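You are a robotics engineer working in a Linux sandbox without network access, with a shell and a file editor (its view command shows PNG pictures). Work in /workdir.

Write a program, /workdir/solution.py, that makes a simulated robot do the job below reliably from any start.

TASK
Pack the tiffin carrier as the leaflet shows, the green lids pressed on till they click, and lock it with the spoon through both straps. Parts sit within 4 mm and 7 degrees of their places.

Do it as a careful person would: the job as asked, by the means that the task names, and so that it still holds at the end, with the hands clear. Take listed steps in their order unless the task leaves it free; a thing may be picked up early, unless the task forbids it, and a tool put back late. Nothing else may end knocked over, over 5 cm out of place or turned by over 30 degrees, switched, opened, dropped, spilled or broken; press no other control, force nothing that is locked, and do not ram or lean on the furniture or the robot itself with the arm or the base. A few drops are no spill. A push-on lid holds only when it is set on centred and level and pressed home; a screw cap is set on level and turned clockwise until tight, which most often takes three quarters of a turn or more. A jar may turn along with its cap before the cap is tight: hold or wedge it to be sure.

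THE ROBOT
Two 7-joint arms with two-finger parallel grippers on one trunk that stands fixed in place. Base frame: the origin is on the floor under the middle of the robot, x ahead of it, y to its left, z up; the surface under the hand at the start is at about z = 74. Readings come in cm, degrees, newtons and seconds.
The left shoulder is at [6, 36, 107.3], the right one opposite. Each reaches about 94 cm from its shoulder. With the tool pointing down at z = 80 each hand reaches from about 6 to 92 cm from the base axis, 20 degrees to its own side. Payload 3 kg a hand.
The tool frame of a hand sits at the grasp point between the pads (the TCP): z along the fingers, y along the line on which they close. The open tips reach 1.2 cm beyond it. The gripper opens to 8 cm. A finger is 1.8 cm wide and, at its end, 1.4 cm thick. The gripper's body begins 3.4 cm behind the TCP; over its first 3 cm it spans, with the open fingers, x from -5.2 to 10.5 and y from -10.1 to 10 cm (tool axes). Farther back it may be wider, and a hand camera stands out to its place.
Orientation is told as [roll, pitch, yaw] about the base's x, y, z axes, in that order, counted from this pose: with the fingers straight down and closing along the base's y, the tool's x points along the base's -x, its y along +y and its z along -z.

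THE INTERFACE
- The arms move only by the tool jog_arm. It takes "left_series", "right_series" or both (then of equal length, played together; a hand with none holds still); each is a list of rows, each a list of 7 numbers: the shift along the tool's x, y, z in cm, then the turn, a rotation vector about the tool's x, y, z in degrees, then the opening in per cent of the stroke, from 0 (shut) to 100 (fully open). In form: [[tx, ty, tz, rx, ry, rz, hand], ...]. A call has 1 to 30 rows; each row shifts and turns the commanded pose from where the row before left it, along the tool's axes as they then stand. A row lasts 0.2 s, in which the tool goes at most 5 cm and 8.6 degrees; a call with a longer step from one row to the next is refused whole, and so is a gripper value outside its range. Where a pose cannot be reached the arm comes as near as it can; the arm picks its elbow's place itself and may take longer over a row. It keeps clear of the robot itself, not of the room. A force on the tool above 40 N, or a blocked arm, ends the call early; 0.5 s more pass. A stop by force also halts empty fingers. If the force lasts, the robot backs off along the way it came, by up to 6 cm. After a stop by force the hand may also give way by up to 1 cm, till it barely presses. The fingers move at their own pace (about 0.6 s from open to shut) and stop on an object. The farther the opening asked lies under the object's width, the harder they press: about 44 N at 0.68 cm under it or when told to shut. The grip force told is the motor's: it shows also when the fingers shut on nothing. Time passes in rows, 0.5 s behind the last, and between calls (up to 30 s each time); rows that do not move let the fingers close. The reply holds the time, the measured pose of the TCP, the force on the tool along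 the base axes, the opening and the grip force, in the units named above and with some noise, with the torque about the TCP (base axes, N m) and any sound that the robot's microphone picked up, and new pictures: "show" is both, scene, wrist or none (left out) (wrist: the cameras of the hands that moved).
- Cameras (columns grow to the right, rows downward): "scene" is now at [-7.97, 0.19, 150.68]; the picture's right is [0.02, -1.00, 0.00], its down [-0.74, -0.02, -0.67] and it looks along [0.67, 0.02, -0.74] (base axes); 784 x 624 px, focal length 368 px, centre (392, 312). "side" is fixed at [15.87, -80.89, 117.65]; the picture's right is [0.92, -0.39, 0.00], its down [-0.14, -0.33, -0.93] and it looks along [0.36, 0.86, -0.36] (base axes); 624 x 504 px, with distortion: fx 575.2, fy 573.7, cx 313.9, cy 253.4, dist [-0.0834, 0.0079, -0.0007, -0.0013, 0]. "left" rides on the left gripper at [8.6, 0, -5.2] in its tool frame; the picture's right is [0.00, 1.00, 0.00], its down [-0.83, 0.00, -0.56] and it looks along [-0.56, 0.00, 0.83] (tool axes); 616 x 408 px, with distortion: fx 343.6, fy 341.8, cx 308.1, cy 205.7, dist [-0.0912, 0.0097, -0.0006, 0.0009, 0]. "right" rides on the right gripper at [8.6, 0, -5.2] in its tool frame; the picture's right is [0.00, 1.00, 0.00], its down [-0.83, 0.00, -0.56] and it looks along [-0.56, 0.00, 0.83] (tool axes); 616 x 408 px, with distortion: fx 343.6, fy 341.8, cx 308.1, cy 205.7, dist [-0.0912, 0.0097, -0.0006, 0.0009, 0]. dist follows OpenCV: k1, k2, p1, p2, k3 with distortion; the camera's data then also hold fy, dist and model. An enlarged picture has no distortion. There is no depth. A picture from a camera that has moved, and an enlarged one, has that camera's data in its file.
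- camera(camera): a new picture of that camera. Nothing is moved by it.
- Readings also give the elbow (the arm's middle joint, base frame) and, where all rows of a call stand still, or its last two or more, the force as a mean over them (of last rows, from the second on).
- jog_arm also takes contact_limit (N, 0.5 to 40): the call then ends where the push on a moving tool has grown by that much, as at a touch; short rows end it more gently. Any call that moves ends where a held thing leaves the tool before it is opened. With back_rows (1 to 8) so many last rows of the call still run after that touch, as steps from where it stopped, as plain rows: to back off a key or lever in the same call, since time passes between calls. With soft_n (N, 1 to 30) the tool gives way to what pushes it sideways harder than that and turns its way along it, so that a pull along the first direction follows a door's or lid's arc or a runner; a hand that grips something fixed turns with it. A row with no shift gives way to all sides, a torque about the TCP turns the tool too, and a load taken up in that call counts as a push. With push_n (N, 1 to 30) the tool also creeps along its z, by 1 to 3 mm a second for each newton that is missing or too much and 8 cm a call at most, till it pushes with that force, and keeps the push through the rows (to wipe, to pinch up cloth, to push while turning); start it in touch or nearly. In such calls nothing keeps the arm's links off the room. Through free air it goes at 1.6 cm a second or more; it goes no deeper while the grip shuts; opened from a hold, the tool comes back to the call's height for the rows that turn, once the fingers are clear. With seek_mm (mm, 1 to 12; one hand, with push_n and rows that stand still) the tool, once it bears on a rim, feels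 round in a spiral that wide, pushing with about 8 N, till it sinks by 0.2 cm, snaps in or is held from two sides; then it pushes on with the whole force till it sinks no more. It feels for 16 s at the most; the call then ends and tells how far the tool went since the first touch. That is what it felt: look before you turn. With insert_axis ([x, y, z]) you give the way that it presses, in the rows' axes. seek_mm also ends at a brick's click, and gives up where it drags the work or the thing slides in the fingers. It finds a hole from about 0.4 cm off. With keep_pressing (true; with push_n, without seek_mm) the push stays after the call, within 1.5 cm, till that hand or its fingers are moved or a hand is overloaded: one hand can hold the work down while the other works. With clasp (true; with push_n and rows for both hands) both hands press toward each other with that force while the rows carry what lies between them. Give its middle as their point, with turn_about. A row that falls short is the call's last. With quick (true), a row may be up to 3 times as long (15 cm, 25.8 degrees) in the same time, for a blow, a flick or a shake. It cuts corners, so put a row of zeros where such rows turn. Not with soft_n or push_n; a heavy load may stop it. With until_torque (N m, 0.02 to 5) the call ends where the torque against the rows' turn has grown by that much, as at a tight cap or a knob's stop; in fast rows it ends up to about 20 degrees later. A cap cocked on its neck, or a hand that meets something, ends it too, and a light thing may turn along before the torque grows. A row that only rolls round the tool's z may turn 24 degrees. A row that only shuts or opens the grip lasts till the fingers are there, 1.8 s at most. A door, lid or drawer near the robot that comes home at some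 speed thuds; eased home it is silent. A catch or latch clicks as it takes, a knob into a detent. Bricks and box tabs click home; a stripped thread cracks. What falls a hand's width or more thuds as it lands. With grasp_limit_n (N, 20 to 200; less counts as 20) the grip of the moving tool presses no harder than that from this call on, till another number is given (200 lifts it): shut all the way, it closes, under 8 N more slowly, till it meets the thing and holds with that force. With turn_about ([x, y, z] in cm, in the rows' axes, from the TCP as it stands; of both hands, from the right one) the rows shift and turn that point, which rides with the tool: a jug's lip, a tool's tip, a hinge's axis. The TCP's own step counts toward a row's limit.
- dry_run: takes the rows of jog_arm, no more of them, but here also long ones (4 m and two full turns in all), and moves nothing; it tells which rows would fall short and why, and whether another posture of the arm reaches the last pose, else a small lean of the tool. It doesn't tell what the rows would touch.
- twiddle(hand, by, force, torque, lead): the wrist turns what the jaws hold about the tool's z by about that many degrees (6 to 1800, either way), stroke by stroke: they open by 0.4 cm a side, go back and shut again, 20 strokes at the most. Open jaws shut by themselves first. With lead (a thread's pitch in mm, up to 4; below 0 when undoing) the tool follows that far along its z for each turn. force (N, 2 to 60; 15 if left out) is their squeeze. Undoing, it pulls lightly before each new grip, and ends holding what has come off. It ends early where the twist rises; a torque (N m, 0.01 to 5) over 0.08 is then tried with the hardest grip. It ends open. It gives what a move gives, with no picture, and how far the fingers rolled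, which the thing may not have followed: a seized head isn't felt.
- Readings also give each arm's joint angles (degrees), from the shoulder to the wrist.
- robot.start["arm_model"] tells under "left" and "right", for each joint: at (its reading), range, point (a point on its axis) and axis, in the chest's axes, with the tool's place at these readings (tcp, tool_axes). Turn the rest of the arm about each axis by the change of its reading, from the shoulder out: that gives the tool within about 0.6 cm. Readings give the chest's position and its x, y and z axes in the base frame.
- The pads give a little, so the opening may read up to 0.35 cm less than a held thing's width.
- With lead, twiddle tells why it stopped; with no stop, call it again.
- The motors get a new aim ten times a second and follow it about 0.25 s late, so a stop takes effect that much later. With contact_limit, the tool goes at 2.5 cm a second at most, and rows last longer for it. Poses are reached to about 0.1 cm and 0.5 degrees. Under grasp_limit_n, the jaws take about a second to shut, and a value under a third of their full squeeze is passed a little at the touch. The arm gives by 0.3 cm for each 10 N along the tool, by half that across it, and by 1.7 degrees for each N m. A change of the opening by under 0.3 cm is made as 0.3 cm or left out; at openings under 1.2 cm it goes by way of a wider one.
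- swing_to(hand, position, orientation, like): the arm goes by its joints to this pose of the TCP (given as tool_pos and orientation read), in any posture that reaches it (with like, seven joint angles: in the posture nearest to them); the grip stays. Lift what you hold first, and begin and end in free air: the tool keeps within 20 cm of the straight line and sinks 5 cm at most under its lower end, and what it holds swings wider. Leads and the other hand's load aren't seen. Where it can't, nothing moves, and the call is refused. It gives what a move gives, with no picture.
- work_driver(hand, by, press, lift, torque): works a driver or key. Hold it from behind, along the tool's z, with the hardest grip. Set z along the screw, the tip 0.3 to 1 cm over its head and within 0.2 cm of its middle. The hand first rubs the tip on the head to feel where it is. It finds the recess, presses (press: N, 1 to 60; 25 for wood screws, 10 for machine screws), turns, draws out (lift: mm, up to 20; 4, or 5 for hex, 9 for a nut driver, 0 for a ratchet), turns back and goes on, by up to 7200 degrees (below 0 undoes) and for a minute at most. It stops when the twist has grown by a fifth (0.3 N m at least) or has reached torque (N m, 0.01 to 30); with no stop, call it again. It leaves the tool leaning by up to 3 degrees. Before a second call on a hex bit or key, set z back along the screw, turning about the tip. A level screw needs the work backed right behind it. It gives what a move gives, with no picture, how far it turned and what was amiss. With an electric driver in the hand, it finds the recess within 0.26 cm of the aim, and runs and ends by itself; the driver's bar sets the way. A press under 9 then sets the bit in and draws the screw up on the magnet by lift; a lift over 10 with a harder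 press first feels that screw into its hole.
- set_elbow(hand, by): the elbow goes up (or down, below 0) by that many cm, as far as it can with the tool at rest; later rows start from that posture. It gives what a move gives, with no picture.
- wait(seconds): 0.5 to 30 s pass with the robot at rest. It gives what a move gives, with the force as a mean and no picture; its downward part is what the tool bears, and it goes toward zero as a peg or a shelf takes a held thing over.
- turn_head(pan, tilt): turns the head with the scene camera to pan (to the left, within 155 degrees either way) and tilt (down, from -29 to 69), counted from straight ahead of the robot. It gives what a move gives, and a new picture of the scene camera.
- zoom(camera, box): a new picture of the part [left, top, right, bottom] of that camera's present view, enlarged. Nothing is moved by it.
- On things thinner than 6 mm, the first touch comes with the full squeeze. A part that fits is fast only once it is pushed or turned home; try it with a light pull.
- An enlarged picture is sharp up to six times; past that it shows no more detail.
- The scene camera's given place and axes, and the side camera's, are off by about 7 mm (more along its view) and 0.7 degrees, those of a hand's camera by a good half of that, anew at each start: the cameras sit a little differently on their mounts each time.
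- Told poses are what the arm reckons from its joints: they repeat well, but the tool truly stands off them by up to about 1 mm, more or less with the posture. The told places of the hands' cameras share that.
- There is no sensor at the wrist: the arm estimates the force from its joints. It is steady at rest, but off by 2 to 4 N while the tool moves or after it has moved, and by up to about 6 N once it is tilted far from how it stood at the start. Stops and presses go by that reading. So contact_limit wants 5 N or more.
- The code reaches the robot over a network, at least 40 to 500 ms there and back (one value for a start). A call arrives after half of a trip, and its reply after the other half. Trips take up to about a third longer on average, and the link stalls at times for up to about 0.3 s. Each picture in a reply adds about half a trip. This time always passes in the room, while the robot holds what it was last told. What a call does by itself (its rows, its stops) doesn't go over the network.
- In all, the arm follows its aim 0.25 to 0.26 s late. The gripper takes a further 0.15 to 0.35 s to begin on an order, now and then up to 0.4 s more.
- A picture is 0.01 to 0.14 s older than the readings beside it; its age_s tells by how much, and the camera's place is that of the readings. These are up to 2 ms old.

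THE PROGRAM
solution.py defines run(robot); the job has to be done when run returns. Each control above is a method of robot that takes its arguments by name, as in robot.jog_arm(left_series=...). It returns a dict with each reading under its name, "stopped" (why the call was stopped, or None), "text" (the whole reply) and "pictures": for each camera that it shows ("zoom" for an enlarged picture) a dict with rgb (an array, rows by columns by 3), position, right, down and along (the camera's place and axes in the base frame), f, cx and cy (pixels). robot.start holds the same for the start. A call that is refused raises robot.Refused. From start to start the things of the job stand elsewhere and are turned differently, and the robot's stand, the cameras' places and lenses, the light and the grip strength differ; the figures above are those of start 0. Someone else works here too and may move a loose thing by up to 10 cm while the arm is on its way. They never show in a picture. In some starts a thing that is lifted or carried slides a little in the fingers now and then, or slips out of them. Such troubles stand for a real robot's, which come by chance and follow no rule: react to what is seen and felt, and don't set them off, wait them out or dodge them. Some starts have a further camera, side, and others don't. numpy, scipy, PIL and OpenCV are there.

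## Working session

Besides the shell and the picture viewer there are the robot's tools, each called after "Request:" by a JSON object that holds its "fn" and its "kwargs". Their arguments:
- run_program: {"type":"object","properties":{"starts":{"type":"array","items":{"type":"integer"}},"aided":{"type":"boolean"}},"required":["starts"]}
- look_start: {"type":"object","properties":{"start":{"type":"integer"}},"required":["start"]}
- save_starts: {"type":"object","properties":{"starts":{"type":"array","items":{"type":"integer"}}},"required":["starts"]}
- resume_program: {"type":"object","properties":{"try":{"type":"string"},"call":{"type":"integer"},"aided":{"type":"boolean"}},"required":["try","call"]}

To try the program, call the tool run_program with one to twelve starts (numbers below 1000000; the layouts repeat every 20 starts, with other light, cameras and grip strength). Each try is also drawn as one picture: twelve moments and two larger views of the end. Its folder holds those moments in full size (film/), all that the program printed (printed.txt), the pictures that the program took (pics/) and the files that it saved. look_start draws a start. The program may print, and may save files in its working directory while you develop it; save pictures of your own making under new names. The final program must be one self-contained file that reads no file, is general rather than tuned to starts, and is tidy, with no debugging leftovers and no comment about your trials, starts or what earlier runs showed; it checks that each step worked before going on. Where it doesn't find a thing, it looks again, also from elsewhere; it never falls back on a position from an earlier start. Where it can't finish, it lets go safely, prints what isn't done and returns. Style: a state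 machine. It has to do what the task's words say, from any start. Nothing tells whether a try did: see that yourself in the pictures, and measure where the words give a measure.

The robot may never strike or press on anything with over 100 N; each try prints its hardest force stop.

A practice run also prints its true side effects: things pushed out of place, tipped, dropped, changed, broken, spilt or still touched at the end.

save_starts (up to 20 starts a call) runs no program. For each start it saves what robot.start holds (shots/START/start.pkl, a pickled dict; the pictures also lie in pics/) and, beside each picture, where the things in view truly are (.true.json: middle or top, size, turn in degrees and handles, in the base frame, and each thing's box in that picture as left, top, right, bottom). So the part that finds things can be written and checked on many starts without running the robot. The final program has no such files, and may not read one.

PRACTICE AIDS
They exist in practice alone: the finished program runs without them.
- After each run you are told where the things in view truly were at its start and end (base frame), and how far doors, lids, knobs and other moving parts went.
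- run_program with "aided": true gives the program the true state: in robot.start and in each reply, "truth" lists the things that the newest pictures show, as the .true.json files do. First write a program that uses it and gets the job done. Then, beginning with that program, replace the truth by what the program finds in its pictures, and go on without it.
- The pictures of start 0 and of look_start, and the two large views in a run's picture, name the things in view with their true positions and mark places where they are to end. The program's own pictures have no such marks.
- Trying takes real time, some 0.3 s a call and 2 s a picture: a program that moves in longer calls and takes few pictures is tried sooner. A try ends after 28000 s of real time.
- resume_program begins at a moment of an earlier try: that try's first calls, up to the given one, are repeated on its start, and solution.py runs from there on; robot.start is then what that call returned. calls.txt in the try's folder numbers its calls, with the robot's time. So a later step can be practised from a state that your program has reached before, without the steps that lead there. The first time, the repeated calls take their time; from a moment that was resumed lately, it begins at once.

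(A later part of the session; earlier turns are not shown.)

```bash
cd /workdir && cat src/p4_world.py src/p5_plan.py
```

```text
# ---------------------------------------------------------------- what is where

# How much likeness it takes to believe a sighting.
GLIMPSED, CONFIRMED, FOUND, RECOGNISED, CERTAIN = 0.22, 0.29, 0.35, 0.45, 0.6
# Any pale, straight edge looks a little like the spoon's shaft.
DOUBT = {"spoon": 0.22}
# The distance and the turn within which a moved carrier is looked for.
FAR = (11.0, 15.0)
SPOON_REST = 0.9
# The heights over a tray, and the tilts, from which a part that has fallen is fitted.
PERCHES = (0.3, 2.6, 5.2)
TILTS = [(0, 0), *circle(22.0, 0.0, count=6)[:, :2]]
FALLEN = (1.0, 1.0, 1.5, 12.0, 12.0, 5.0)
KINDS = ("rice tin", "tiffin lid", "chutney pot", "green lid", "empty tin", "carrier",
         "inner plate", "handle", "spoon", "idli")


class World:
    """The fixtures, the loose parts and the carrier, each where it was last seen.

    misses are the hand poses in which a part could not be taken or put in; phantoms are the
    sightings that a closer look did not bear out."""

    def __init__(self):
        self.things, self.misses, self.phantoms = [], [], []
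        self.carrier = Thing("carrier", shift(z=TABLE), Stack([Thing("frame", np.eye(4))]))

    def named(self, *names):
        return [thing for thing in self.things if thing.name in names]

    def others(self, *but):
        """The things that can hide something."""
        return [thing for thing in self.things if thing not in but and thing.name not in TRAYS]

    def obstacles(self, *but):
        rooms = [thing.room for thing in self.things if thing not in but]
        return np.vstack([np.zeros((0, 3)), *rooms])

    def floor(self, pose):
        """The height of the tray or the table under a pose."""
        for tray in self.named(*TRAYS):
            if np.abs(inverse(tray.pose) @ pose)[:2, 3].max() < 15.5:
                return TRAY_FLOOR
        return TABLE

    def in_carrier(self, thing):
        return thing is not self.carrier and (thing.pose[2, 3] > TABLE + 12.0
                                              or gap(thing.pose, self.carrier.pose) < 6.0)

    def lies_flat(self, thing):
        height = thing.pose[2, 3] - SPOON_REST * (thing.name == "spoon")
        return tilt_of(thing.pose) < 2.5 and height < TRAY_FLOOR + 0.5

    def levels(self, thing):
        """The heights at which the thing may stand."""
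        if self.in_carrier(thing) or not self.lies_flat(thing):
            return [thing.pose[2, 3]]
        floor = self.floor(thing.pose)
        return [floor + SPOON_REST, floor] if thing.name == "spoon" else [floor]

    def pack(self, part):
        self.carrier.shape = Stack([*self.carrier.shape.parts, part])

    def forget(self, thing):
        self.things = [other for other in self.things if other is not thing]

    def refuted(self, thing):
        return sum(other.name == thing.name and gap(other.pose, thing.pose) < 3.0
                   for other in self.phantoms) > 1

    def find(self, views, name, count=1):
        """Adds up to count things of a kind that the views show, and tells whether it did."""
        if name == "carrier":
            seed = self.carrier
        elif name in FIXTURES:
            seed = Thing(name, upright((0, 0, TABLE), -90))
        else:
            seed = Thing(name, shift(z=TRAY_FLOOR + SPOON_REST * (name == "spoon")))
        others = self.named(*TRAYS) if name in TRAYS else self.others()
        if name == "carrier" and len(seed.shape.parts) > 1:
            matches = [refine(view, seed.at(seed.pose), others, *FAR) for view in views]
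            candidates = [(match.likeness, match.thing) for match in matches]
        else:
            candidates = detect(views, seed, others)
        found = []
        for likeness, thing in sorted(candidates, key=lambda pair: -pair[0]):
            apart = all(gap(thing.pose, other.pose) > 3.5 for other in (*others, *found))
            clear = likeness - DOUBT.get(name, 0) > (GLIMPSED if name in FIXTURES else RECOGNISED)
            if apart and clear and len(found) < count and not self.refuted(thing):
                found.append(thing)
        if found and name == "carrier":
            self.carrier.pose, found = found[0].pose, [self.carrier]
        self.things += found
        return bool(found)

    def find_fallen(self, views, name):
        """Adds a part that may lie tilted, toppled or on another, and tells whether it did.

        Where something else is known to stand, the part has to show more clearly."""
        others, known = self.others(), self.named("leaflet", name)
        best, found = 0.0, None
        for form in forms(name) if len(views) > 1 else ():
            seeds = [seed for z in PERCHES
                     for seed in detect(views, Thing(form, shift(z=TRAY_FLOOR + z)), known)]
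            for _, thing in sorted(seeds, key=lambda seed: -seed[0])[:8]:
                middle = shift(*thing.shape.middle)
                starts = (thing.pose @ middle @ turn(*tilt) @ inverse(middle) for tilt in TILTS)
                likeness, thing.pose = fit_free(views, thing, others, starts, FALLEN)
                likeness -= 0.14 * any(gap(other.pose, thing.pose) < 2.0 for other in others)
                if likeness > best and self.is_possible(thing):
                    best, found = likeness, thing
        if found is None or best < (CERTAIN + DOUBT.get(name, 0) / 2 if found.name == name
                                    else RECOGNISED):
            return False
        self.things.append(found.at(levelled(views, found, others)))
        return True

    def is_possible(self, thing):
        """Whether a part that is not yet known could lie like that, outside the carrier."""
        return (tilt_of(thing.pose) < 40 and thing.middle[2] > TABLE - 0.5
                and not self.in_carrier(thing) and not self.refuted(thing)
                and all(gap(other.pose, thing.pose) > 2.0 for other in self.named(thing.name))
                and not any(leaflet.hides(thing.middle[None], thing.middle + (0, 0, 50)).any()
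                            for leaflet in self.named("leaflet")))

    def locate(self, view, thing, hiders=()):
        """Corrects a thing's pose if the view shows it close by, and tells whether it does."""
        others = [*self.others(thing), *hiders]
        near, far = (max((refine(view, thing.at(raised(thing.pose, z)), others, *reach)
                          for z in self.levels(thing)), key=lambda match: match.likeness)
                     for reach in ((), FAR if thing is self.carrier else (2.5, 8.0)))
        match = far if far.likeness > near.likeness + 0.08 else near
        in_place = gap(match.thing.pose, thing.pose) < 0.4
        if match.likeness - DOUBT.get(thing.name, 0) < (CONFIRMED if in_place else FOUND):
            return False
        thing.pose = match.thing.pose
        return True

    def follow(self, view, thing):
        """Looks all over the view for a thing that was moved, and tells whether it is there."""
        known = self.things
        self.forget(thing)
        if self.find([view], thing.name):
            return True
        self.things = known
        return False

    def vantage(self, arm, pose, wanted, held=(), away_from=()):
        """The hand's pose, shifted sideways to where its camera sees the wanted things best."""
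        def sight(hand):
            hiders = [*fingers(hand, arm.opening), *(part.at(hand @ part.pose) for part in held)]
            camera = Camera(hand @ LENS, arm.mount, hiders)
            shares = [camera.share(thing, self.others(thing)) for thing in wanted]
            return min(shares) + np.mean(shares) - 0.005 * gap(hand, pose)

        hands = [shift(*offset) @ pose for offset in grid((-10, 10), (-10, 10), 5.0)]
        hands = [hand for hand in hands if all(gap(hand, other) > 11 for other in away_from)]
        obstacles = self.obstacles()
        return next((hand for hand in sorted(hands, key=sight, reverse=True)
                     if arm.strain(hand, obstacles) < 2.0), pose)


def levelled(views, thing, others):
    """A fitted part's pose without the tilts that the views do not clearly show."""
    likeness = np.mean([Match(view, thing, others, 3).likeness for view in views])
    yaw = yaw_of(thing.pose)
    for pitch in (0.0, turn_of(turn(z=-yaw) @ thing.pose)[1]):
        start = upright(thing.middle, yaw) @ turn(y=pitch) @ shift(*-thing.shape.middle)
        freedom = np.multiply(FALLEN, (1, 1, 1, 0, pitch != 0, 1))
        plain, pose = fit_free(views, thing, others, [start], freedom)
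        if plain > likeness - 0.06:
            return pose
    return thing.pose


def fit_free(sightings, thing, others, starts, freedom, enough=0.62):
    """Fits a part that may be tilted, from each start in turn till the likeness is enough."""
    freedom = np.multiply(freedom, [1] * 5 + [1 if thing.shape.period else 0.01])
    best = 0.0, thing.pose
    for start, reaches in itertools.product(starts, ((10, 5, 3), (24, 12, 6, 3))):
        guess = thing.at(start.copy())
        matches = fit([(view, guess) for view in sightings], {guess: freedom}, others, (), reaches)
        likeness = np.mean([match.likeness for match in matches])
        if likeness > best[0] + 0.02:
            best = likeness, guess.pose
        if likeness > enough:
            break
    return best


# ---------------------------------------------------------------- planning

def hold(on, at=(0, 0, 0), lean=0.0):
    """The hand's pose in a part's frame, with the tool's point `at` on the part's point `on`."""
    pose = hand_pose((0, 0, 0), 0.0, lean)
    pose[:3, 3] = np.array(on) - pose[:3, :3] @ at
    return pose


class Handling(NamedTuple):
    """How a kind of part is taken and put in.

    wide, tight and loose are the openings for taking it, holding it and letting it go; width is
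    what the jaws read with it. drop is the height over its place at which it is let go.
    A guided part runs along the straps on its way down. A soft one is pinched lightly. cants are
    the sideways tilts with which the part may go in, so that the hand's camera gets past a strap.
    A part that has sunk farther than sag in the jaws is taken anew.
    """
    holds: list
    wide: float
    tight: float
    width: float
    loose: float
    drop: float
    guided: bool = False
    soft: bool = False
    cants: tuple = (0.0,)
    sag: float = 0.6


PAD = (0, 0, 0.5)
# The hand cannot lean far enough to set a toppled handle quite upright. It lets go with the
# handle tipped like this, from where it rocks onto its foot.
TIPPED = shift(y=-1.6) @ turn(x=24.0) @ shift(y=1.6)
WIRE_HOLDS = [upright(apply(TIPPED, (x, 1.2, 2.2)), yaw) @ hold((0, 0, 0), PAD, lean)
              for x in (-4.3, 4.3) for yaw, lean in ((90, 48), (-90, -26))]
TIN = Handling([hold((0, y, 4.9)) for y in (-5.33, 5.33)], 2.4, 0.0, 0.34, 1.6, -0.1, True)
HANDLING = {
    "rice tin": TIN,
    "empty tin": TIN,
    "inner plate": Handling([hold((0, 0, 0.9), (-0.3, 0, 0.7), -1.5)], 3.4, 0.0, 1.67, 2.4, 0.0),
    "chutney pot": Handling([hold((0, 0, 2.6), (0.65, 0, -0.2), 13.5)], 5.4, 3.6, 3.9, 4.4, 0.45,
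                            cants=(-5.3, 5.3)),
    "green lid": Handling([hold((0, 0, 1.1), (0.55, 0, 0.63), 15)], 6.0, 4.3, 4.56, 5.0, 0.7,
                          sag=0.35),
    "idli": Handling([hold((0, 0, 1.1), (0.4, 0, 0.75), 17)], 6.0, 4.43, 4.25, 4.85, 0.8,
                     soft=True),
    "tiffin lid": Handling([hold((0, 0, 2.3), lean=lean) for lean in (0, 15)],
                           4.0, 0.0, 2.28, 3.4, -0.1, True),
    "handle": Handling([hold((0, 0, BAR + 0.3))], 3.4, 0.0, 1.46, 3.0, 0.2, True),
    "toppled handle": Handling(WIRE_HOLDS, 3.0, 0.0, 0.27, 3.0, 0.0),
    "spoon": Handling([hold((0, 0, 0.73), (0, 0, 0.4), lean) for lean in (-18, -9, 0)],
                      4.2, 0.0, 2.82, 4.2, 0.0),
}
PRESS = hold((0, 0, 1.1), (-0.8, 0, 1.2), 14)


class Step(NamedTuple):
    """A part, the part that it goes on, its height in the carrier and its way from the middle."""
    name: str
    base: str
    height: float
    seat: float = 0.0


STEPS = [
    Step("rice tin", "frame", 0.4),
    Step("inner plate", "rice tin", 3.2),
    Step("empty tin", "frame", 5.0),
    *[Step("chutney pot", "empty tin", 5.6, SEAT)] * 2,
    *[Step("green lid", "chutney pot", 7.8)] * 2,
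    Step("empty tin", "frame", 9.6),
    *[Step("idli", "empty tin", 10.2, SEAT)] * 2,
    Step("tiffin lid", "frame", 14.2),
    Step("handle", "frame", SHOULDER),
    Step("spoon", "frame", 16.78, -9.7),
]
SPOON_WAY = 16.0
# How the spoon lies, from its place, if it has gone through one strap and over the other.
OVER_STRAP = shift(z=-0.45) @ turn(y=-7.0)
# The slopes of the views that tell how high the spoon's tip is, and how far to the side.
FROM_ASIDE, FROM_ABOVE = (20, 32), (72, 58)


class Plan(NamedTuple):
    """An arm takes a thing, turned by twist, with a hold, to a place in the carrier's frame.

    release is the pose in which it lets go. Unless it is direct, it only sets the thing aside."""
    cost: float
    arm: Arm
    thing: Thing
    twist: np.ndarray
    hold: np.ndarray
    place: np.ndarray
    release: np.ndarray
    direct: bool = True


cost_of = operator.attrgetter("cost")


def twists(name):
    """The turns that leave a part as it was, or the one that stands a toppled part up."""
    if name == "toppled handle":
        return [ON_SIDE @ inverse(TIPPED)]
    return [turn(z=angle) for angle in np.arange(0.0, 360.0, SHAPES[name].period or 15.0)]


def entry(name, place):
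    """Where a part is held before it goes to its place."""
    return place @ shift(x=-SPOON_WAY) if name == "spoon" else raised(place, STRAP_TOP + 0.7)


def is_threaded(spoon, place):
    """Whether the tip of a spoon at that pose is in line with the straps' holes."""
    return np.linalg.norm((apply(inverse(place) @ spoon, SPOON_TIP) - SPOON_TIP)[1:]) < 0.7


def is_packed(parts, name, pose):
    """Whether a part of that form is already at that pose in the carrier's frame."""
    return any(np.linalg.norm(part.pose[:3, 3] - pose[:3, 3]) < 2.0
               for part in parts if HANDLING.get(part.name) is HANDLING[name])


def free_seats(parts, step):
    """For each free seat of the step, the poses in which the part may sit there."""
    bases = [part.pose for part in parts if part.name == step.base]
    for base, side in itertools.product(bases, (0, 180) if step.seat else (0,)):
        spot = raised(base @ turn(z=side) @ shift(x=step.seat), step.height)
        if base[2, 3] > bases[-1][2, 3] - 1.0 and not is_packed(parts, step.name, spot):
            yaw = yaw_of(spot) if SHAPES[step.name].period else 0.0
            yield [upright(spot[:3, 3], yaw) @ twist for twist in twists(step.name)]


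def easiest(arm, ways, opening, obstacles, misses=(), least_room=-0.15):
    """The cost and the number of the easiest of the ways; each is a list of hand poses."""
    costs = []
    for way in ways:
        room = min(min(clearance(hand, opening, obstacles),
                       apply(hand, PALM.room)[:, 2].min() - TRAY_FLOOR) for hand in way)
        tried = sum(alike(miss, way[0], 1.5, 26.0) for miss in misses)
        costs.append(8.0 * np.exp(-room / 0.4) + 2.0 * tried if room > least_room else np.inf)
    best = np.inf, 0
    for index in np.argsort(costs):
        if costs[index] >= best[0] - 0.05:
            break
        end = ways[index][-1]
        hands = *ways[index], raised(end, max(end[2, 3], CRAMPED)), raised(end, CRUISE)
        strain = max(arm.strain(hand, obstacles) for hand in hands)
        best = min(best, (costs[index] + strain, index))
    return best


def easiest_take(arm, world, name, grasp):
    """The cost, the thing and the twist with which the arm best takes a part with that hold.

    A part that lies badly in the carrier has to come out first."""
    misplaced = [thing for thing in world.named(name) if world.in_carrier(thing)]
    opening = HANDLING[name].loose if misplaced else HANDLING[name].wide
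    turns, takes = twists(name), [(np.inf, None, None)]
    for thing in misplaced or world.named(name):
        ways = [[thing.pose @ twist @ grasp] for twist in turns]
        cost, index = easiest(arm, ways, opening, world.obstacles(thing), world.misses,
                              -0.5 if misplaced else -0.15)
        cost += 0.03 * max(0.0, -arm.sign * (thing.pose[1, 3] - world.carrier.pose[1, 3]))
        takes.append((cost, thing, turns[index]))
    return min(takes, key=lambda option: option[0])


def best_plan(arms, world, step):
    """The easiest way to do the step in one go, or None.

    Of two seats, the harder one comes first, while there is still a choice of parts."""
    handling, carrier = HANDLING[step.name], world.carrier
    seats = list(free_seats(carrier.shape.parts, step))
    obstacles = world.obstacles(*filter(world.in_carrier, world.named(step.name)))
    plans = [[] for _ in seats]
    for arm, grasp in itertools.product(arms, handling.holds):
        take, thing, twist = easiest_take(arm, world, step.name, grasp)
        for options, places in zip(plans, seats) if take < np.inf else ():
            ends = [(place, shift(z=handling.drop) @ place @ turn(x=cant))
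                    for place in places for cant in handling.cants]
            ways = [[carrier.pose @ pose @ grasp for pose in (release, entry(step.name, release))]
                    for _, release in ends]
            put, index = easiest(arm, ways, handling.loose, obstacles, world.misses)
            if put < np.inf:
                options.append(Plan(take + put, arm, thing, twist, grasp, *ends[index]))
    best = sorted((min(options, key=cost_of) for options in plans if options), key=cost_of)
    return next(iter(best if step.name == "spoon" else best[::-1]), None)


def rescue_plan(arms, world, step):
    """The easiest way just to lift a part that lies toppled, out of reach or hemmed in, or None."""
    name = next(filter(world.named, forms(step.name)))
    holds = list(HANDLING[name].holds)
    for _, y, z in {tuple(apply(grasp, PAD).round(1)) for grasp in holds if name == step.name}:
        holds += [hold((0, y, z), PAD, lean) for lean in (-22, -11, 0, 30)]
    place = next(free_seats(world.carrier.shape.parts, step))[0]
    plans = []
    for arm, grasp in itertools.product(arms, holds):
        take, thing, twist = easiest_take(arm, world, name, grasp)
        plans.append(Plan(take, arm, thing, twist, grasp, place, place, False))
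    return min((plan for plan in plans if plan.cost < np.inf), key=cost_of, default=None)


def press_pose(arms, world, lid):
    """The arm and the hand's pose that press a lid best, or None."""
    ways = [[upright(lid.pose[:3, 3], yaw_of(world.carrier.pose)) @ twist @ PRESS]
            for twist in twists(lid.name)]
    options = [(*easiest(arm, ways, 0.0, world.obstacles()), arm) for arm in arms]
    cost, index, arm = min(options, key=lambda option: option[0] + 0.3 * (option[2] is not arms[0]))
    return (arm, ways[index][0]) if cost < np.inf else None


def resting_place(arms, holder, world, name, in_hand):
    """A free pose on or between the trays where a part can be put down for both arms, or None."""
    trays = np.vstack([tray.room for tray in world.named(*TRAYS)] or [np.zeros((1, 3))])
    handling, obstacles = HANDLING[name], world.obstacles()
    taken = cKDTree(obstacles[:, :2])
    spots = grid(*np.c_[trays.min(axis=0) + 5, trays.max(axis=0) - 5][:2], 2.0)
    for spot in sorted(spots, key=lambda spot: np.linalg.norm(spot - WORK_MIDDLE)):
        level = spot + (0, 0, world.floor(shift(*spot)))
        poses = [upright(level, yaw) for yaw in range(0, 360, 30)]
        poses = [pose for pose in poses
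                 if taken.query(apply(pose, SHAPES[name].room[::5])[:, :2])[0].min() > 3.0]
        cost, index = easiest(holder, [[pose @ inverse(in_hand)] for pose in poses],
                              handling.wide, obstacles)
        if cost < 1.5 and all(
                easiest(arm, [[poses[index] @ twist @ grasp] for twist in twists(name)],
                        handling.wide, obstacles)[0] < 2.0
                for arm in arms for grasp in handling.holds):
            return poses[index]
    return None


def lookout(helper, holder, world, spoon, way, slopes):
    """Where the helper sees the spoon's tip, clear of the holder's way; or None.

    It looks down by one of the slopes, if it can by the first."""
    obstacles = np.vstack([world.obstacles(), spoon.room, *map(holder.body, way)])
    hiders = [Thing("palm", way[0], PALM), *fingers(way[0], holder.width)]
    tip = apply(spoon.pose, SPOON_TIP)
    options = []
    for distance, slope, aside in itertools.product((27, 35), slopes, range(0, 360, 15)):
        aslant = np.prod(np.cos(np.radians([aside, slope]))) ** 2
        hand = look_pose(tip, distance, yaw_of(spoon.pose) + aside, slope)
        room = clearance(hand, helper.width, obstacles, 6.0) if aslant < 0.6 else 0.0
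        strain = helper.strain(hand, obstacles) if room > 3.5 else np.inf
        if strain < np.inf:
            share = Camera(hand @ LENS, helper.mount, hiders).share(spoon, world.others())
            sight = 2 * share - 2.3 * aslant - distance / 20 - abs(slope - slopes[0]) / 30
            effort = strain - 0.3 * room + gap(hand, shift(*helper.points[0])) / 50
            options.append((effort - sight, hand))
    return min(options, key=lambda option: option[0], default=(0, None))[1]
```

```bash
cd /workdir && sed -n 1,330p src/p6_job.py
```

```text
# ---------------------------------------------------------------- the state machine

# How often a state may run for one step.
VISITS = 20
# How far a thing is likely to be off, along and about its own axes.
ANY_WAY = (0.3, 0.3, 0.3, 4.0, 4.0, 2.0)
UP_OR_DOWN = (0.003, 0.1, 0.5, 0.3, 4.0, 0.01)
LEVEL = (0.003, 0.1, 0.5, 0.3, 0.3, 0.01)
UPRIGHT = (0.3, 0.3, 0.3, 0.1, 0.1, 0.01)
AS_GRIPPED = (0.15, 0.2, 0.2, 0.5, 2.0, 1.0)
PUSHED = (0.5, 0.05, 0.05, 0.1, 2.0, 0.3)
# How a part may have slid and swung in the jaws.
SLIPS = [(0, 0), (0.25, 0), (-0.25, 0), (0, 7), (0, -7)]
# The offsets of the aim, one for each go at lowering a part.
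FEELERS = [(0, 0), (0, 0), (0.15, 0), (-0.15, 0), (0, 0.25), (0, -0.25), (0.3, 0), (-0.3, 0)]


class Job:
    """Each state is a method that does its piece of the work and returns the next state."""

    def __init__(self, robot):
        self.link = Link(robot)
        self.arms = [Arm(self.link, side) for side in ("left", "right")]
        self.world = World()
        self.head_mount, self.calibrated = np.eye(4), False
        self.todo = list(STEPS)
        self.visits, self.sought = collections.Counter(), set()
        self.plan = self.in_hand = self.origin = self.last_seen = None
        self.head_view = self.side_mount = self.lid = None
        self.clicks = 0

    def run(self):
        state = self.survey
        while state is not None:
            self.visits[state] += 1
            if self.visits[state] > VISITS:
                state = self.give_up
            try:
                state = state()
            except Slipped:
                state = self.recover
            except Stuck:
                state = self.release
            except (Blocked, self.link.robot.Refused):
                state = self.back_off

    # ---- what the states share

    @property
    def step(self):
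        return self.todo[0]

    @property
    def handling(self):
        return HANDLING[self.plan.thing.name]

    @property
    def arm(self):
        return self.plan.arm

    @property
    def held(self):
        return Thing(self.step.name, self.arm.pose @ self.in_hand)

    def other(self, arm):
        return self.arms[arm is self.arms[0]]

    def hand_for(self, pose):
        """The hand's pose that gives the held part a pose in the carrier's frame.

        After jams on the way down it feels around that pose."""
        go = 0 if self.step.name == "spoon" else self.visits[self.unjam]
        feeler = shift(*FEELERS[go % len(FEELERS)])
        return self.world.carrier.pose @ feeler @ pose @ inverse(self.in_hand)

    def overview(self):
        """Finds the fixtures with the head's camera, and returns its enlarged views around them."""
        world = self.world
        for arm in self.arms:
            arm.park()
        self.head_view = whole = View(self.link.picture("scene"), self.head_mount)
        for name in FIXTURES:
            if not world.named(name):
                world.find([whole], name)
        ends = [tray.pose[:3, 3] for tray in world.named(*TRAYS)]
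        if len(ends) < 2:
            ends = [(WORK_MIDDLE[0], arm.points[0, 1], TABLE) for arm in self.arms]
        return [View(self.link.picture("scene", middle, 0.34), self.head_mount)
                for middle in whole.project(np.linspace(*ends, 3))[0]]

    def look_down(self, arm, target, distance, aside, slope):
        """The hand camera's view of a point from over everything, or None if out of reach."""
        heading = arm.azimuth(shift(*target)) + arm.sign * aside
        obstacles = self.world.obstacles()
        for extra in (0, 3, 6, 9):
            hand = look_pose(target, distance + extra, heading, slope)
            if (hand[2, 3] > TABLE + 23 and clearance(hand, arm.width, obstacles) > 2.5
                    and arm.strain(hand, obstacles) < 2.0):
                self.other(arm).park()
                arm.travel(hand)
                return arm.look()
        return None

    def measure_held(self, view):
        """Corrects the held part's pose in the hand, and tells whether it still sits well there."""
        held, carrier, handling = self.held, self.world.carrier, self.handling
        if view.share(held, [carrier]) < 0.6 * Camera(view.told, view.mount).share(held, ()):
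            return True
        slips = [shift(x) @ turn(y=tilt) for x, tilt in SLIPS[:None if handling.guided else 1]]
        starts = [shift(z=-sag) @ held.pose @ slip for slip in slips for sag in (0, 0.4, 0.8, -0.3)]
        freedom = ANY_WAY if handling.guided else LEVEL if handling.soft else UP_OR_DOWN
        likeness, pose = fit_free([view], held, [carrier], starts, freedom)
        if (likeness < (GLIMPSED if handling.soft else FOUND)
                or tilt_of(inverse(held.pose) @ pose) > (15 if handling.guided else 8)):
            if handling.soft and not self.arm.holds:
                raise Slipped
            return handling.soft
        if not handling.guided:
            pose[:3, :3] = held.pose[:3, :3]
        self.in_hand = inverse(self.arm.pose) @ pose
        return (self.plan.hold @ self.in_hand)[2, 3] > -handling.sag

    def has_room(self):
        """Whether the hand can take the part to its place the way that it now holds it."""
        goal, obstacles = self.hand_for(self.plan.release), self.world.obstacles()
        return (clearance(goal, self.handling.loose, obstacles) > -0.3
                and self.arm.strain(goal, obstacles) < np.inf)

    def take_bearings(self):
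        """Measures the held part and the carrier in one view; tells whether the part can go in."""
        world, carrier, view = self.world, self.world.carrier, self.arm.look()
        spoon, before = self.step.name == "spoon", carrier.pose
        if not spoon and not self.measure_held(view):
            return False
        view.hiders = [*view.hiders, self.held]
        if not world.locate(view, carrier):
            world.forget(carrier)
            return False
        if spoon and gap(before, carrier.pose) < 0.6:
            # This view runs along the spoon's way, and tells little of how long that is.
            carrier.pose = abreast(carrier.pose, before)
        return self.has_room()

    # ---- finding things

    def survey(self):
        """Takes stock of the table with the head's camera."""
        self.world.things = []
        views = self.overview()
        for name in filter(self.lacking, KINDS):
            self.world.find(views, name, self.lacking(name))
        return self.choose if self.calibrated else self.calibrate

    def lacking(self, name):
        """How many things of a kind are still needed, and not known to be anywhere."""
        needed = sum(step.name == name for step in self.todo) + (name == "carrier")
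        return max(0, needed - len(self.world.named(*forms(name))))

    def missing(self):
        """The kind of thing to look for, if any; later parts are looked for only once."""
        later = (step.name for step in self.todo if step.name not in self.sought)
        return next(filter(self.lacking, ("carrier", self.step.name, *later)), None)

    def calibrate(self):
        """Finds out how the cameras sit, from views all round the parts on each side."""
        world, offsets, seen = self.world, [], []
        loose = world.named(*HANDLING)
        middle = np.mean([thing.pose[1, 3] for thing in world.named("carrier") or loose] or [0.0])
        for arm in self.arms:
            group = [thing for thing in loose if arm.sign * (thing.pose[1, 3] - middle) > 0
                     and world.floor(thing.pose) > TABLE]
            if len(group) < 2:
                return self.survey
            target = np.mean([thing.pose[:3, 3] for thing in group], axis=0) + (0, 0, 2)
            views = [self.look_down(arm, target, 30, aside, slope)
                     for aside, slope in ((90, 75), (10, 60), (-80, 75), (-170, 70))]
            views = [view for view in views if view]
            offsets.append(sweep(views[0], Thing("group", np.eye(4), Stack(group)), (), 5.0))
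            for thing in group:
                thing.pose = offsets[-1] @ thing.pose
            group = [thing for thing in group
                     if refine(views[0], thing, world.others(thing), 1.8).likeness > FOUND]
            fit(list(itertools.product(views, group)), {thing: standing(thing) for thing in group},
                world.others(), [(arm.mount, [0.4] * 6)], (12, 8, 4, 2))
            seen += group
        view = self.head_view
        self.head_mount[:] = inverse(view.told) @ np.mean(offsets, axis=0) @ view.pose
        fit([(view, thing) for thing in seen], {}, (), [(self.head_mount, [0.7] * 6)], (8, 4, 2))
        self.calibrated = True
        return self.survey

    def search(self):
        """Looks for what is missing: where it was, with the head, and all over the table."""
        name = self.missing()
        self.sought.add(name)
        if any(self.sightings(name)) or name != self.missing():
            return self.choose
        may_be_inside = self.visits[self.lift] and self.visits[self.search] < 3
        return self.inspect if may_be_inside else self.give_up

    def sightings(self, name):
        """Looks for a thing in one way after another, and yields whether it was found."""
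        def from_above(place, count):
            arm = self.arms[int(place[1] < 0)]
            views = (self.look_down(arm, (*place, TABLE), 36, aside, 75) for aside in (0, -90, 90))
            return list(itertools.islice(filter(None, views), count))

        world, may_have_fallen = self.world, name == self.step.name and self.last_seen is not None
        places = [(x, y) for y in (-50, -25, 0, 25, 50) for x in (45, 70)]
        if may_have_fallen:
            views = from_above(self.last_seen[:2, 3], 2)
            yield world.find_fallen(views, name) or world.find(views, name)
        yield world.find(self.overview(), name)
        for place in places:
            views = from_above(place, 1 + may_have_fallen)
            yield world.find_fallen(views, name) or world.find(views, name)

    # ---- taking a part

    def choose(self):
        """Picks the part, the arm and the hold for the next step."""
        if not self.todo:
            return self.finish
        if self.missing():
            return self.search
        plan = (best_plan(self.arms, self.world, self.step)
                or rescue_plan(self.arms, self.world, self.step))
        if plan is None:
            return self.survey
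        self.plan = plan
        self.other(self.arm).park()
        if self.world.in_carrier(plan.thing):
            self.arm.opening = self.handling.loose
            self.arm.travel(raised(self.grasp_pose(), CRUISE))
            return self.grasp
        return self.approach

    def approach(self):
        """Looks at the part and its neighbours from high up, and at the part from close by."""
        arm, world, thing = self.arm, self.world, self.plan.thing
        arm.opening = self.handling.wide
        near = [other for other in world.others(thing) if other.name != "leaflet"
                and gap(other.pose, thing.pose) < (24 if other is world.carrier else 15)]
        wanted = [thing, *(other for other in near if other is world.carrier)]
        arm.travel(world.vantage(arm, raised(self.grasp_pose(), CRUISE), wanted))
        view, moved = arm.look(), False
        for other in (thing, *near):
            if view.share(other, world.others(other)) > 0.5 and not world.locate(view, other):
                moved |= world.follow(view, other)
        if moved:
            return self.choose
        arm.travel(shift(z=8) @ self.grasp_pose())
        if world.locate(arm.look(), thing):
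            return self.grasp
        self.last_seen = thing.pose
        world.phantoms.append(thing)
        world.forget(thing)
        return self.choose

    def grasp_pose(self):
        """The planned hold on the part where it is now, with the finger tips off the floor."""
        hand = self.plan.thing.pose @ self.plan.twist @ self.plan.hold
        tips = apply(hand, box((-0.9, 0.9), (-3.5, 3.5), (1.2,)))[:, 2].min()
        return shift(z=max(0.0, self.world.floor(hand) + 0.12 - tips)) @ hand

    def grasp(self):
        """Feels its way down around the part, and checks that the jaws shut on it."""
        arm, thing, hand = self.arm, self.plan.thing, self.grasp_pose()
        inside = self.world.in_carrier(thing)
        above = raised(hand, CRUISE - 4) if inside else shift(*3.0 * thing.pose[:3, 2]) @ hand
        if arm.settle(above) and arm.feel(hand) < 0.4:
            (arm.pinch if self.handling.soft else arm.grip)(self.handling.tight)
            if arm.holds and abs(arm.width - self.handling.width) < 0.35:
                arm.load = arm.width
                self.in_hand = inverse(arm.pose) @ thing.pose @ self.plan.twist
                self.in_hand[1, 3] = inverse(self.plan.hold)[1, 3]
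                self.origin = self.origin if inside else thing.pose @ self.plan.twist
                self.world.forget(thing)
                return self.lift
            arm.grip(self.handling.loose if inside else self.handling.wide)
        self.world.misses.append(hand)
        arm.move(raised(arm.pose, CRUISE), step=1.5)
        self.last_seen = thing.pose
        self.world.forget(thing)
        return self.inspect if inside else self.choose

    def lift(self):
        """Takes the part up, or out the way it went in."""
        arm, held, place = self.arm, self.held, self.world.carrier.pose @ self.plan.place
        if not self.world.in_carrier(held):
            arm.move(shift(z=4.0) @ arm.pose, step=0.8)
        elif held.name == "spoon" and gap(held.pose, place) < 1.0 and is_threaded(held.pose, place):
            return self.slide
        else:
            self.withdraw()
        self.clicks = self.link.clicks
        return self.carry if self.plan.direct else self.set_aside

    def set_aside(self):
        """Puts the part back, or down where both arms reach it, to be taken anew."""
        arm, world, pose = self.arm, self.world, self.origin
        if not (self.plan.direct and world.lies_flat(self.held.at(pose))
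                and arm.strain(pose @ inverse(self.in_hand), world.obstacles()) < np.inf):
            pose = resting_place(self.arms, arm, world, self.step.name, self.in_hand)
        if pose is None:
            return self.give_up
        self.put_down(pose)
        return self.choose

    def put_down(self, pose):
        arm, hand = self.arm, pose @ inverse(self.in_hand)
        self.other(arm).park()
        arm.travel(shift(z=6.0) @ hand)
        arm.feel(hand)
        arm.grip(self.handling.wide)
        self.world.things.append(Thing(self.step.name, pose))
        arm.move(arm.pose @ shift(z=-3.0), step=1.0)
        arm.move(raised(arm.pose, CRUISE), step=2.0)

    # ---- putting it in

    def carry(self):
        """Brings the part over the carrier, and looks whether that still stands where it did."""
        arm, world = self.arm, self.world
        over = raised(self.hand_for(entry(self.step.name, self.plan.release)), CRUISE)
        arm.travel(world.vantage(arm, over, [world.carrier], [Thing(self.step.name, self.in_hand)]))
        return self.align if self.take_bearings() else self.set_aside
```

```bash
cd /workdir && sed -n 331,610p src/p6_job.py; cat dev/wrap.py
```

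```text
    def align(self):
        """Lines the part up with its way in, till a look leaves nothing to correct."""
        way_in = entry(self.step.name, self.plan.release)
        if self.arm.pose[2, 3] > CRUISE - 1:
            self.arm.travel(self.hand_for(way_in))
        if self.step.name == "spoon":
            return self.aim_spoon
        for _ in range(3):
            self.arm.settle(self.hand_for(way_in))
            if not self.take_bearings():
                return self.set_aside
            if self.arm.miss(self.hand_for(way_in)) < 0.3:
                break
        return self.lower if self.arm.settle(self.hand_for(way_in)) else self.set_aside

    def lower(self):
        """Takes the part down, and feels whether it gets to its place."""
        arm, handling, release = self.arm, self.handling, self.plan.release
        halt = raised(release, STRAP_TOP - 0.7) if handling.guided else shift(z=2.0) @ release
        if arm.feel(self.hand_for(halt)) > 0.3:
            return self.unjam
        if not handling.guided and self.carrier_moved():
            return self.unjam
        missing = arm.feel(self.hand_for(release))
        return self.release if missing + min(handling.drop, 0.0) < 0.4 else self.unjam

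    def carrier_moved(self):
        """Whether a look from inside the carrier, too close to measure it, shows a shift."""
        carrier = self.world.carrier
        before = carrier.pose
        self.world.locate(self.arm.look(hiders=[self.held]), carrier)
        seen, carrier.pose = carrier.pose, before
        return gap(seen, before) > 0.6

    def aim_spoon(self):
        """Measures the spoon against the carrier from above and from aside, and corrects its aim.

        The other hand takes both views. If it cannot get above, the holder's own view has to do."""
        arm, helper, world = self.arm, self.other(self.arm), self.world
        way_in, carrier = entry("spoon", self.plan.place), world.carrier
        way = [self.hand_for(way_in), self.hand_for(self.plan.place)]
        there = arm.settle(way[0])
        above = lookout(helper, arm, world, self.held, way[:1], FROM_ABOVE)
        aside = lookout(helper, arm, world, self.held, way, FROM_ASIDE)
        if not there or aside is None:
            return self.set_aside
        tip = apply(self.held.pose, SPOON_TIP)
        views = [arm.look() if above is None else self.helper_view(tip, above),
                 self.helper_view(tip, aside)]
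        world.locate(views[0], carrier, [self.held])
        for view in views:
            view.mount = self.side_mount = view.mount.copy()
        matches = fit([(view, carrier) for view in views], {carrier: standing(carrier)},
                      [self.held], [(view.mount, [0.2] * 6) for view in views], (12, 6, 3))
        # The shaft's upper edge can pass for its lower one, so every tilt is tried.
        tilts = sorted(range(-30, 31), key=abs)
        starts = [arm.pose @ turn(y=tilt) @ self.in_hand for tilt in tilts]
        likeness, pose = fit_free(views, self.held, [carrier], starts, AS_GRIPPED, 1.0)
        if min(likeness, *(match.quality for match in matches)) < FOUND:
            helper.park()
            return self.carry if self.visits[self.aim_spoon] % 2 else self.set_aside
        self.in_hand = inverse(arm.pose) @ pose
        if arm.miss(self.hand_for(way_in)) > 0.3 and self.visits[self.aim_spoon] % 4:
            return self.aim_spoon if self.has_room() else self.set_aside
        arm.settle(self.hand_for(way_in))
        return self.thread

    def helper_view(self, target, pose=None):
        """The other hand's view around a point, from a pose or from where it is."""
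        arm, helper = self.arm, self.other(self.arm)
        if pose is not None and helper.miss(pose) > 3.0:
            helper.travel(pose)
        return helper.look(target, [Thing("palm", arm.pose, PALM), *fingers(arm.pose, arm.width)])

    def thread(self):
        """Slides the spoon through the straps, and watches at each that it pushes nothing along."""
        arm, carrier, place = self.arm, self.world.carrier, self.plan.place
        home = self.step.seat + SPOON_TIP[0]
        for tip in (-STRAP + 0.8, STRAP + 0.8):
            if arm.feel(self.hand_for(place @ shift(x=tip - home))) > 0.3:
                return self.unjam
            hole = (0, 0, np.mean(HOLE))
            view = self.helper_view(apply(carrier.pose, hole))
            view.mount, guess = self.side_mount, carrier.at(carrier.pose.copy())
            fit([(view, guess)], {guess: PUSHED}, [self.held], (), (20, 8, 3))
            if abs(apply(inverse(carrier.pose) @ guess.pose, hole)[0]) > 0.35:
                return self.unjam
        return self.release if arm.feel(self.hand_for(place)) < 0.25 else self.unjam

    def slide(self):
        """Moves a spoon that is already through both straps along to its place."""
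        goal = abreast(self.held.pose, self.world.carrier.pose @ self.plan.place)
        self.arm.feel(goal @ inverse(self.in_hand))
        return self.release

    def unjam(self):
        """Takes a part that did not get to its place back out, for another go."""
        print(f"The {self.step.name} did not go home.")
        self.withdraw()
        if self.visits[self.unjam] % 4:
            return self.align
        self.world.misses.append(self.hand_for(self.plan.release))
        return self.set_aside

    def withdraw(self):
        """If the held part is on its way into the carrier, takes it back out along that way.

        The spoon can bind in the straps, so it goes bit by bit, with an eye on the carrier."""
        arm, carrier, name = self.arm, self.world.carrier, self.step.name
        start, end = (apply(carrier.pose, pose[:3, 3])
                      for pose in (entry(name, self.plan.release), self.plan.release))
        out, here = unit(start - end), self.held.pose[:3, 3]
        way = (start - here) @ out
        if way < 0.3 or np.linalg.norm(start - here - way * out) > 7.0:
            return
        count = int(np.ceil(way / 3.5)) if name == "spoon" else 1
        for _ in range(count):
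            arm.move(shift(*way / count * out) @ arm.pose, step=0.6)
            if name == "spoon":
                before = carrier.pose
                self.world.locate(arm.look(), carrier, [self.held])
                if (carrier.pose - before)[:3, 3] @ out > 1.5:
                    raise Stuck
                carrier.pose = before

    def release(self):
        """Opens the jaws a little, and draws the hand straight up."""
        arm, self.last_seen = self.arm, self.held.pose
        arm.grip(self.handling.loose)
        self.other(arm).park()
        arm.move(shift(z=3.0) @ arm.pose, step=0.5)
        arm.move(raised(arm.pose, CRUISE), step=2.0)
        return self.inspect

    def inspect(self):
        """Looks whether the part sits in a seat that was free; if it does, the step is done."""
        world, carrier, name = self.world, self.world.carrier, self.step.name
        views = self.two_views()
        part, place = self.find_inside(views)
        if part is None:
            return self.choose
        lid, clicked = name == "green lid", self.link.clicks > self.clicks
        seated = (gap(place, part.pose) < 0.4 and tilt_of(part.pose) < 7.0
                  and abs(part.pose[2, 3] - place[2, 3]) < (0.9 if lid else 0.45))
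        if name == "spoon":
            seated = seated and gap(place, part.pose) < 0.3 and is_threaded(part.pose, place)
        if lid and not clicked and seated and self.visits[self.press] < 2 * self.visits[self.lift]:
            self.lid = part.at(upright((*part.pose[:2, 3], place[2, 3])))
            return self.press
        if not (clicked if lid else seated):
            world.things.append(part)
            return self.choose
        part.pose = place
        fit([(view, part) for view in views], {part: standing(part, 0.3, 1.0)}, [carrier],
            reaches=(6, 3))
        world.pack(part.at(inverse(carrier.pose) @ part.pose))
        self.todo.pop(0)
        for record in (self.visits, world.misses, world.phantoms, *(a.barred for a in self.arms)):
            record.clear()
        return self.choose

    def find_inside(self, views):
        """The part and its seat, if the views show it at a free one; the planned seat comes first.

        After a slip the part may be anywhere, so it has to show more clearly."""
        carrier, name = self.world.carrier, self.step.name
        parts = carrier.shape.parts
        places = sorted((carrier.pose @ poses[0] for poses in free_seats(parts, self.step)),
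                        key=lambda place: gap(place, carrier.pose @ self.plan.place))
        for view in views if name in AMID_STEEL else ():
            top = [part for part in parts if part.name == self.step.base][-1]
            view.make_grey(apply(carrier.pose @ top.pose, BARE_STEEL))
        least = RECOGNISED if self.visits[self.recover] > self.visits[self.search] else FOUND
        for place in places:
            part = Thing(name, place, AMID_STEEL.get(name))
            out = (entry(name, place) - place)[:3, 3] / 5 if name == "spoon" else np.eye(3)[2]
            starts = [sweep(views[0], part.at(shift(*short * out) @ place), [carrier], radius)
                      for short, radius in ((0, 1.5), (1, 3.0), (2, 3.0))]
            starts += [place @ OVER_STRAP] * (name == "spoon")
            likeness, part.pose = fit_free(views, part, [carrier], [place, *starts],
                                           UPRIGHT if self.handling.soft else ANY_WAY)
            if (likeness > least + DOUBT.get(name, 0) / 2
                    and not is_packed(parts, name, inverse(carrier.pose) @ part.pose)):
                return part, min(places, key=lambda place: gap(place, part.pose))
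        return None, None

    def two_views(self):
        """Views of the part's place from two points apart, with the carrier measured in them."""
        arm, world, carrier = self.arm, self.world, self.world.carrier
        arm.opening = 8.0
        self.other(arm).park()
        views, hands = [], []
        for _ in range(2):
            part = Thing(self.step.name, carrier.pose @ self.plan.place)
            over = raised(part.pose @ self.plan.hold, CRUISE)
            hands.append(world.vantage(arm, over, [part, carrier], away_from=hands))
            arm.travel(hands[-1])
            views.append(arm.look())
            world.locate(views[-1], carrier, [part])
        fit([(view, carrier) for view in views], {carrier: standing(carrier)}, [part], (), (4, 2))
        return views

    def press(self):
        """Presses the lid with the shut fingers, harder each time, and listens for its click."""
        choice = press_pose([self.arm, self.other(self.arm)], self.world, self.lid)
        if choice is None:
            return self.give_up
        arm, hand = choice
        self.other(arm).park()
        arm.opening = 0.0
        arm.travel(raised(hand, TABLE + STRAP_TOP + 3))
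        arm.settle(raised(hand, TABLE + STRAP_TOP + 3))
        arm.feel(shift(z=1.0) @ hand)
        for limit in (8, 18, 30):
            if self.link.clicks == self.clicks:
                arm.move(shift(z=-0.04 * limit) @ hand, step=0.15, contact_limit=limit)
        arm.move(shift(z=2.0) @ hand, step=0.5)
        arm.move(raised(hand, CRUISE), step=2.0)
        return self.inspect

    # ---- troubles and ends

    def recover(self):
        """When the grip has gone slack, looks whether the part is gone, and where it must be."""
        arm, self.last_seen = self.arm, self.held.pose
        if abs(arm.width - self.handling.width) < min(0.25, self.handling.width / 2):
            arm.load = arm.width
            self.withdraw()
            if fit_free([arm.look()], self.held, [self.world.carrier], [self.held.pose],
                        UP_OR_DOWN)[0] > FOUND:
                return self.carry
        print(f"The {self.step.name} slipped out of the hand.")
        arm.grip(self.handling.loose)
        arm.move(raised(arm.pose, max(arm.pose[2, 3], CRUISE)), step=1.5)
        return self.inspect if gap(self.last_seen, self.world.carrier.pose) < 14.0 else self.choose

    def back_off(self):
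        """After a blocked or refused move, lifts the hands and goes on from what can be seen."""
        print("A move was held up.")
        for arm in self.arms:
            if arm.load:
                self.withdraw()
            if arm.pose[2, 3] < CRUISE:
                arm.move(raised(arm.pose, CRUISE), step=1.0)
        return self.carry if any(arm.load for arm in self.arms) else self.survey

    def finish(self):
        """Clears the hands."""
        for arm in self.arms:
            arm.park()
        print("The carrier is packed and locked.")

    def give_up(self):
        """Puts down what is held, clears the hands and tells what is left."""
        def put_back():
            self.withdraw()
            self.put_down(self.origin)

        def let_go():
            self.arm.grip(self.handling.loose)

        holding = self.plan and self.arm.load
        for action in (*((put_back, let_go) if holding else ()), *(arm.park for arm in self.arms)):
            try:
                action()
            except (Slipped, Stuck, Blocked, self.link.robot.Refused):
                print("A move was held up.")
        print("Not done:", ", ".join(step.name for step in self.todo) or "nothing")


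def run(robot):
    Job(robot).run()


# ======== dev wrapper ========
import pickle, time, traceback, os, sys
cv2.setNumThreads(1)
_N={'tin tray':'tin tray','lunch tray':'lunch tray','tiffin leaflet':'leaflet','tiffin carrier frame':'carrier','rice tin':'rice tin','small inner plate':'inner plate','empty tiffin tin':'empty tin','tiffin lid':'tiffin lid','tiffin handle':'handle','long locking spoon':'spoon','chutney pot':'chutney pot','small white idli':'idli','green pot lid':'green lid'}
_log=open('log.txt','w',buffering=1); _J={}; _calls=[0,0]; _dump=open('fits.pkl','wb')
def L(*a): print(*a,file=_log)
def r2(x,n=2): return str(np.round(np.asarray(x,float),n).tolist()).replace(' ','')
def _truth(thing):
    best=None
    for t in _J['job'].link.state.get('truth') or []:
        if _N.get(t['name'])==thing.name:
            c=apply(thing.pose,(7.55,0,0) if thing.name=='spoon' else (0,0,0))
            d=np.r_[c[:2]-t['centre'][:2],thing.pose[2,3]-t['foot_top_z'][0]]
            if best is None or np.linalg.norm(d)<np.linalg.norm(best[0]): best=d,t
    if best is None: return ''
    p=thing.shape.period
    return 'err%s'%r2(best[0])+(' yaw%.1f'%(wrap(2*(yaw_of(thing.pose)-best[1]['yaw']))/2) if p else '')+(' TILT%s'%best[1]['tilt'] if best[1]['tilt'] else '')
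def _pack(t): return (t.name,t.pose.copy(),[_pack(p) for p in t.shape.parts] if isinstance(t.shape,Stack) else None)
_call=Link.call
def call(self,control,**a):
    try: r=_call(self,control,**a)
    except Exception as e: L('     REFUSED',control,str(e)[:200]); raise
    _calls[0]+=1
    for p in r.get('pictures',{}).values(): _calls[1]+=1; p['file']='p%d%s'%(_calls[1],a.get('camera','s')[0].upper() if control=='zoom' else a.get('camera','s')[0])
    extra=[l[-90:] for l in r['text'].split('\n') if l.startswith('heard') or 'out of reach' in l]
    if r.get('stopped') or extra:
        s='left' if 'left_series' in a else 'right'
        L('     #%d'%_calls[0],control,(r.get('stopped') or '')[:90],extra,'F',r.get(s+'_wrist_force'),r.get(s+'_tool_pos'))
    j=_J.get('job')
    if j and j.plan and j.todo and j.arm.load and r.get('truth'):
        h=j.arm.pose; c=apply(j.held.pose,j.held.shape.middle)
        ts=[t for t in r['truth'] if _N.get(t['name'])==j.step.name]
        if ts:
            t=min(ts,key=lambda t:np.linalg.norm(np.array(t['centre'])-c)); now=np.r_[apply(inverse(h),t['centre']),t['tilt'],wrap(2*(t['yaw']-yaw_of(h@DOWN)))/2]
            ref=_J.get('inhand')
            if ref is not None and (np.abs(now-ref)>(.2,.2,.2,6.5 if j.step.name=='chutney pot' else 2.5,5)).any(): L('     #%d SLIDE'%_calls[0],j.step.name,_J['state'],r2(now-ref,1),'w',j.arm.width,'z %.0f'%h[2,3]); ref=None
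            if ref is None: _J['inhand']=now
    else: _J['inhand']=None
    return r
Link.call=call
_vi=View.__init__
def vi(self,picture,mount,hiders=()):
    _vi(self,picture,mount,hiders); self.file=picture.get('file')
View.__init__=vi
def _rec(tag,views,thing,others,start,score):
    pickle.dump(dict(tag=tag,state=_J.get('state'),views=[(v.file,v.mount.copy(),[_pack(h) for h in v.hiders]) for v in views],thing=_pack(thing),others=[_pack(o) for o in others],start=start,score=score,truth=_J['job'].link.state.get('truth')),_dump); _dump.flush()
_refine=refine; _last={}
def refine(view,thing,others,*a,**k):
    m=_refine(view,thing,others,*a,**k); _last.setdefault('m',[]).append(m); return m
_locate=World.locate
def locate(self,view,thing,hiders=()):
    old=thing.pose.copy(); _last['m']=[]; ok=_locate(self,view,thing,hiders); m=next((m for m in _last['m'] if m.thing.pose is thing.pose),None) or max(_last['m'],key=lambda m:m.likeness)
    d=inverse(old)@m.thing.pose
    L('   loc',view.file,thing.name,'L%.2f q%.2f n%d'%(m.likeness,m.quality,m.count),'d',r2(d[:3,3]),round(yaw_of(d),1),_truth(m.thing),'' if ok else 'NOT FOUND')
    _rec('loc',[view],m.thing,m.others,old,m.likeness); return ok
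World.locate=locate
_find=World.find
def find(self,views,name,count=1):
    n=len(self.things); _last['det']=[]; _last['m']=[]; ok=_find(self,views,name,count)
    L('   find',views[0].file,name,*[r2(t.pose[:2,3],1)+' '+_truth(t) for t in self.things[n:]],r2(sorted([s for s,_ in _last['det']] or [m.likeness for m in _last['m']])[::-1][:4])); _last['m']=[]; return ok
World.find=find
_ffa=World.find_fallen
def find_fallen(self,views,name):
    _last['quiet']=[]; ok=_ffa(self,views,name); q=_last.pop('quiet'); t=self.things[-1]
    if len(views)>1: L('   fallen',[v.file for v in views],name,r2(sorted(q)[::-1][:3]),ok and r2(t.pose[:3,3],1)+' tilt %.0f '%tilt_of(t.pose)+_truth(t))
    _last['m']=[]; return ok
World.find_fallen=find_fallen
_lo=lookout
def lookout(helper,holder,world,spoon,way,slopes):
    h=_lo(helper,holder,world,spoon,way,slopes)
    L('   lookout',h is not None and r2(apply(inverse(spoon.pose),(h@LENS)[:3,3])-SPOON_TIP,0)); return h
_detect=detect
def detect(*a):
    _last['det']=_detect(*a); return _last['det']
_ff=fit_free
def fit_free(views,thing,others,starts,*a):
    s,p=_ff(views,thing,others,starts,*a)
    if 'quiet' in _last: _last['quiet'].append(s); return s,p
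    d=inverse(starts[0])@p
    L('   free',[v.file for v in views],thing.name,'L%.2f'%s,'d',r2(d[:3,3]),r2(turn_of(d),1),_truth(thing.at(p)),*(['tip',r2(apply(inverse(others[0].pose)@p,SPOON_TIP)-(0,0,17.38))] if thing.name=='spoon' else []))
    _rec('free',views,thing.at(p.copy()),others,starts[0].copy(),s); return s,p
_feel=Arm.feel
def feel(self,goal,*a):
    m=_feel(self,goal,*a); L('   feel %.2f'%m,'miss %.2f'%self.miss(goal),'F',self.reading('wrist_force')); return m
Arm.feel=feel
_grip=Arm.grip
def grip(self,o):
    _grip(self,o); L('   grip',o,self.width,self.reading('gripper_force'),'F',self.reading('wrist_force'))
Arm.grip=grip
_travel=Arm.travel
def travel(self,goal):
    _travel(self,goal)
    if self.miss(goal)>.4 or abs(self.reading('joint angles')[2])>55: L('   travel miss %.2f'%self.miss(goal),r2(goal[:3,3],0),r2(self.reading('joint angles'),0))
Arm.travel=travel
_swing=Arm.swing
def swing(self,goal):
    t=self.link.state['time']; ok=_swing(self,goal); a=self.solve(goal)
    if not ok or np.abs(a-self.reading('joint angles')).max()>12: L('   swing',ok,r2(goal[:3,3],0),a is not None and r2(a,0),r2(self.reading('joint angles'),0),'dt %.0f'%(self.link.state['time']-t))
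    return ok
Arm.swing=swing
_bp=best_plan; _rp=rescue_plan
def rescue_plan(*a): print('rescue',end='; '); return best_plan(*a,f=_rp)
def best_plan(*a,f=_bp):
    p=f(*a)
    if p: L('   plan',p.arm.side,'cost %.1f'%p.cost,'' if p.direct else 'RESCUE','lean %.0f'%turn_of(p.hold@DOWN)[1],r2(p.thing.pose[:3,3],1),'yaw',round(yaw_of(p.thing.pose@p.twist)),'place',r2(p.place[:3,3]),round(yaw_of(p.place)))
    return p
best_plan.__doc__=None
def _state(name):
    f=getattr(Job,name)
    def g(self):
        _J['job']=self; _J['state']=name
        L('#%d t=%.0f cpu=%.0f'%(_calls[0],self.link.state['time'],time.process_time()),name.upper(),self.todo[0].name if self.todo else '')
        if name in('search','slide','set_aside','give_up') and self.visits[getattr(self,name)]<3: print(name,self.todo[0].name if self.todo else '','#%d'%_calls[0],end='; ')
        if name=='choose' and not self.visits[self.approach] and (SKIP and len(STEPS)-len(self.todo)>=SKIP): return None
        return f(self)
    setattr(Job,name,g)
SKIP=0
for _n in 'survey calibrate search choose approach grasp lift set_aside carry align lower aim_spoon thread slide unjam release inspect press recover back_off finish give_up'.split():
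    if hasattr(Job,_n): _state(_n)
_run=run
def run(robot):
    try: _run(robot)
    except Exception: print(traceback.format_exc()[-900:]); L(traceback.format_exc())
    j=_J['job']; print('t=%.0f cpu=%.0f calls=%d'%(j.link.state['time'],time.process_time(),_calls[0])); _log.close(); _dump.close()
```

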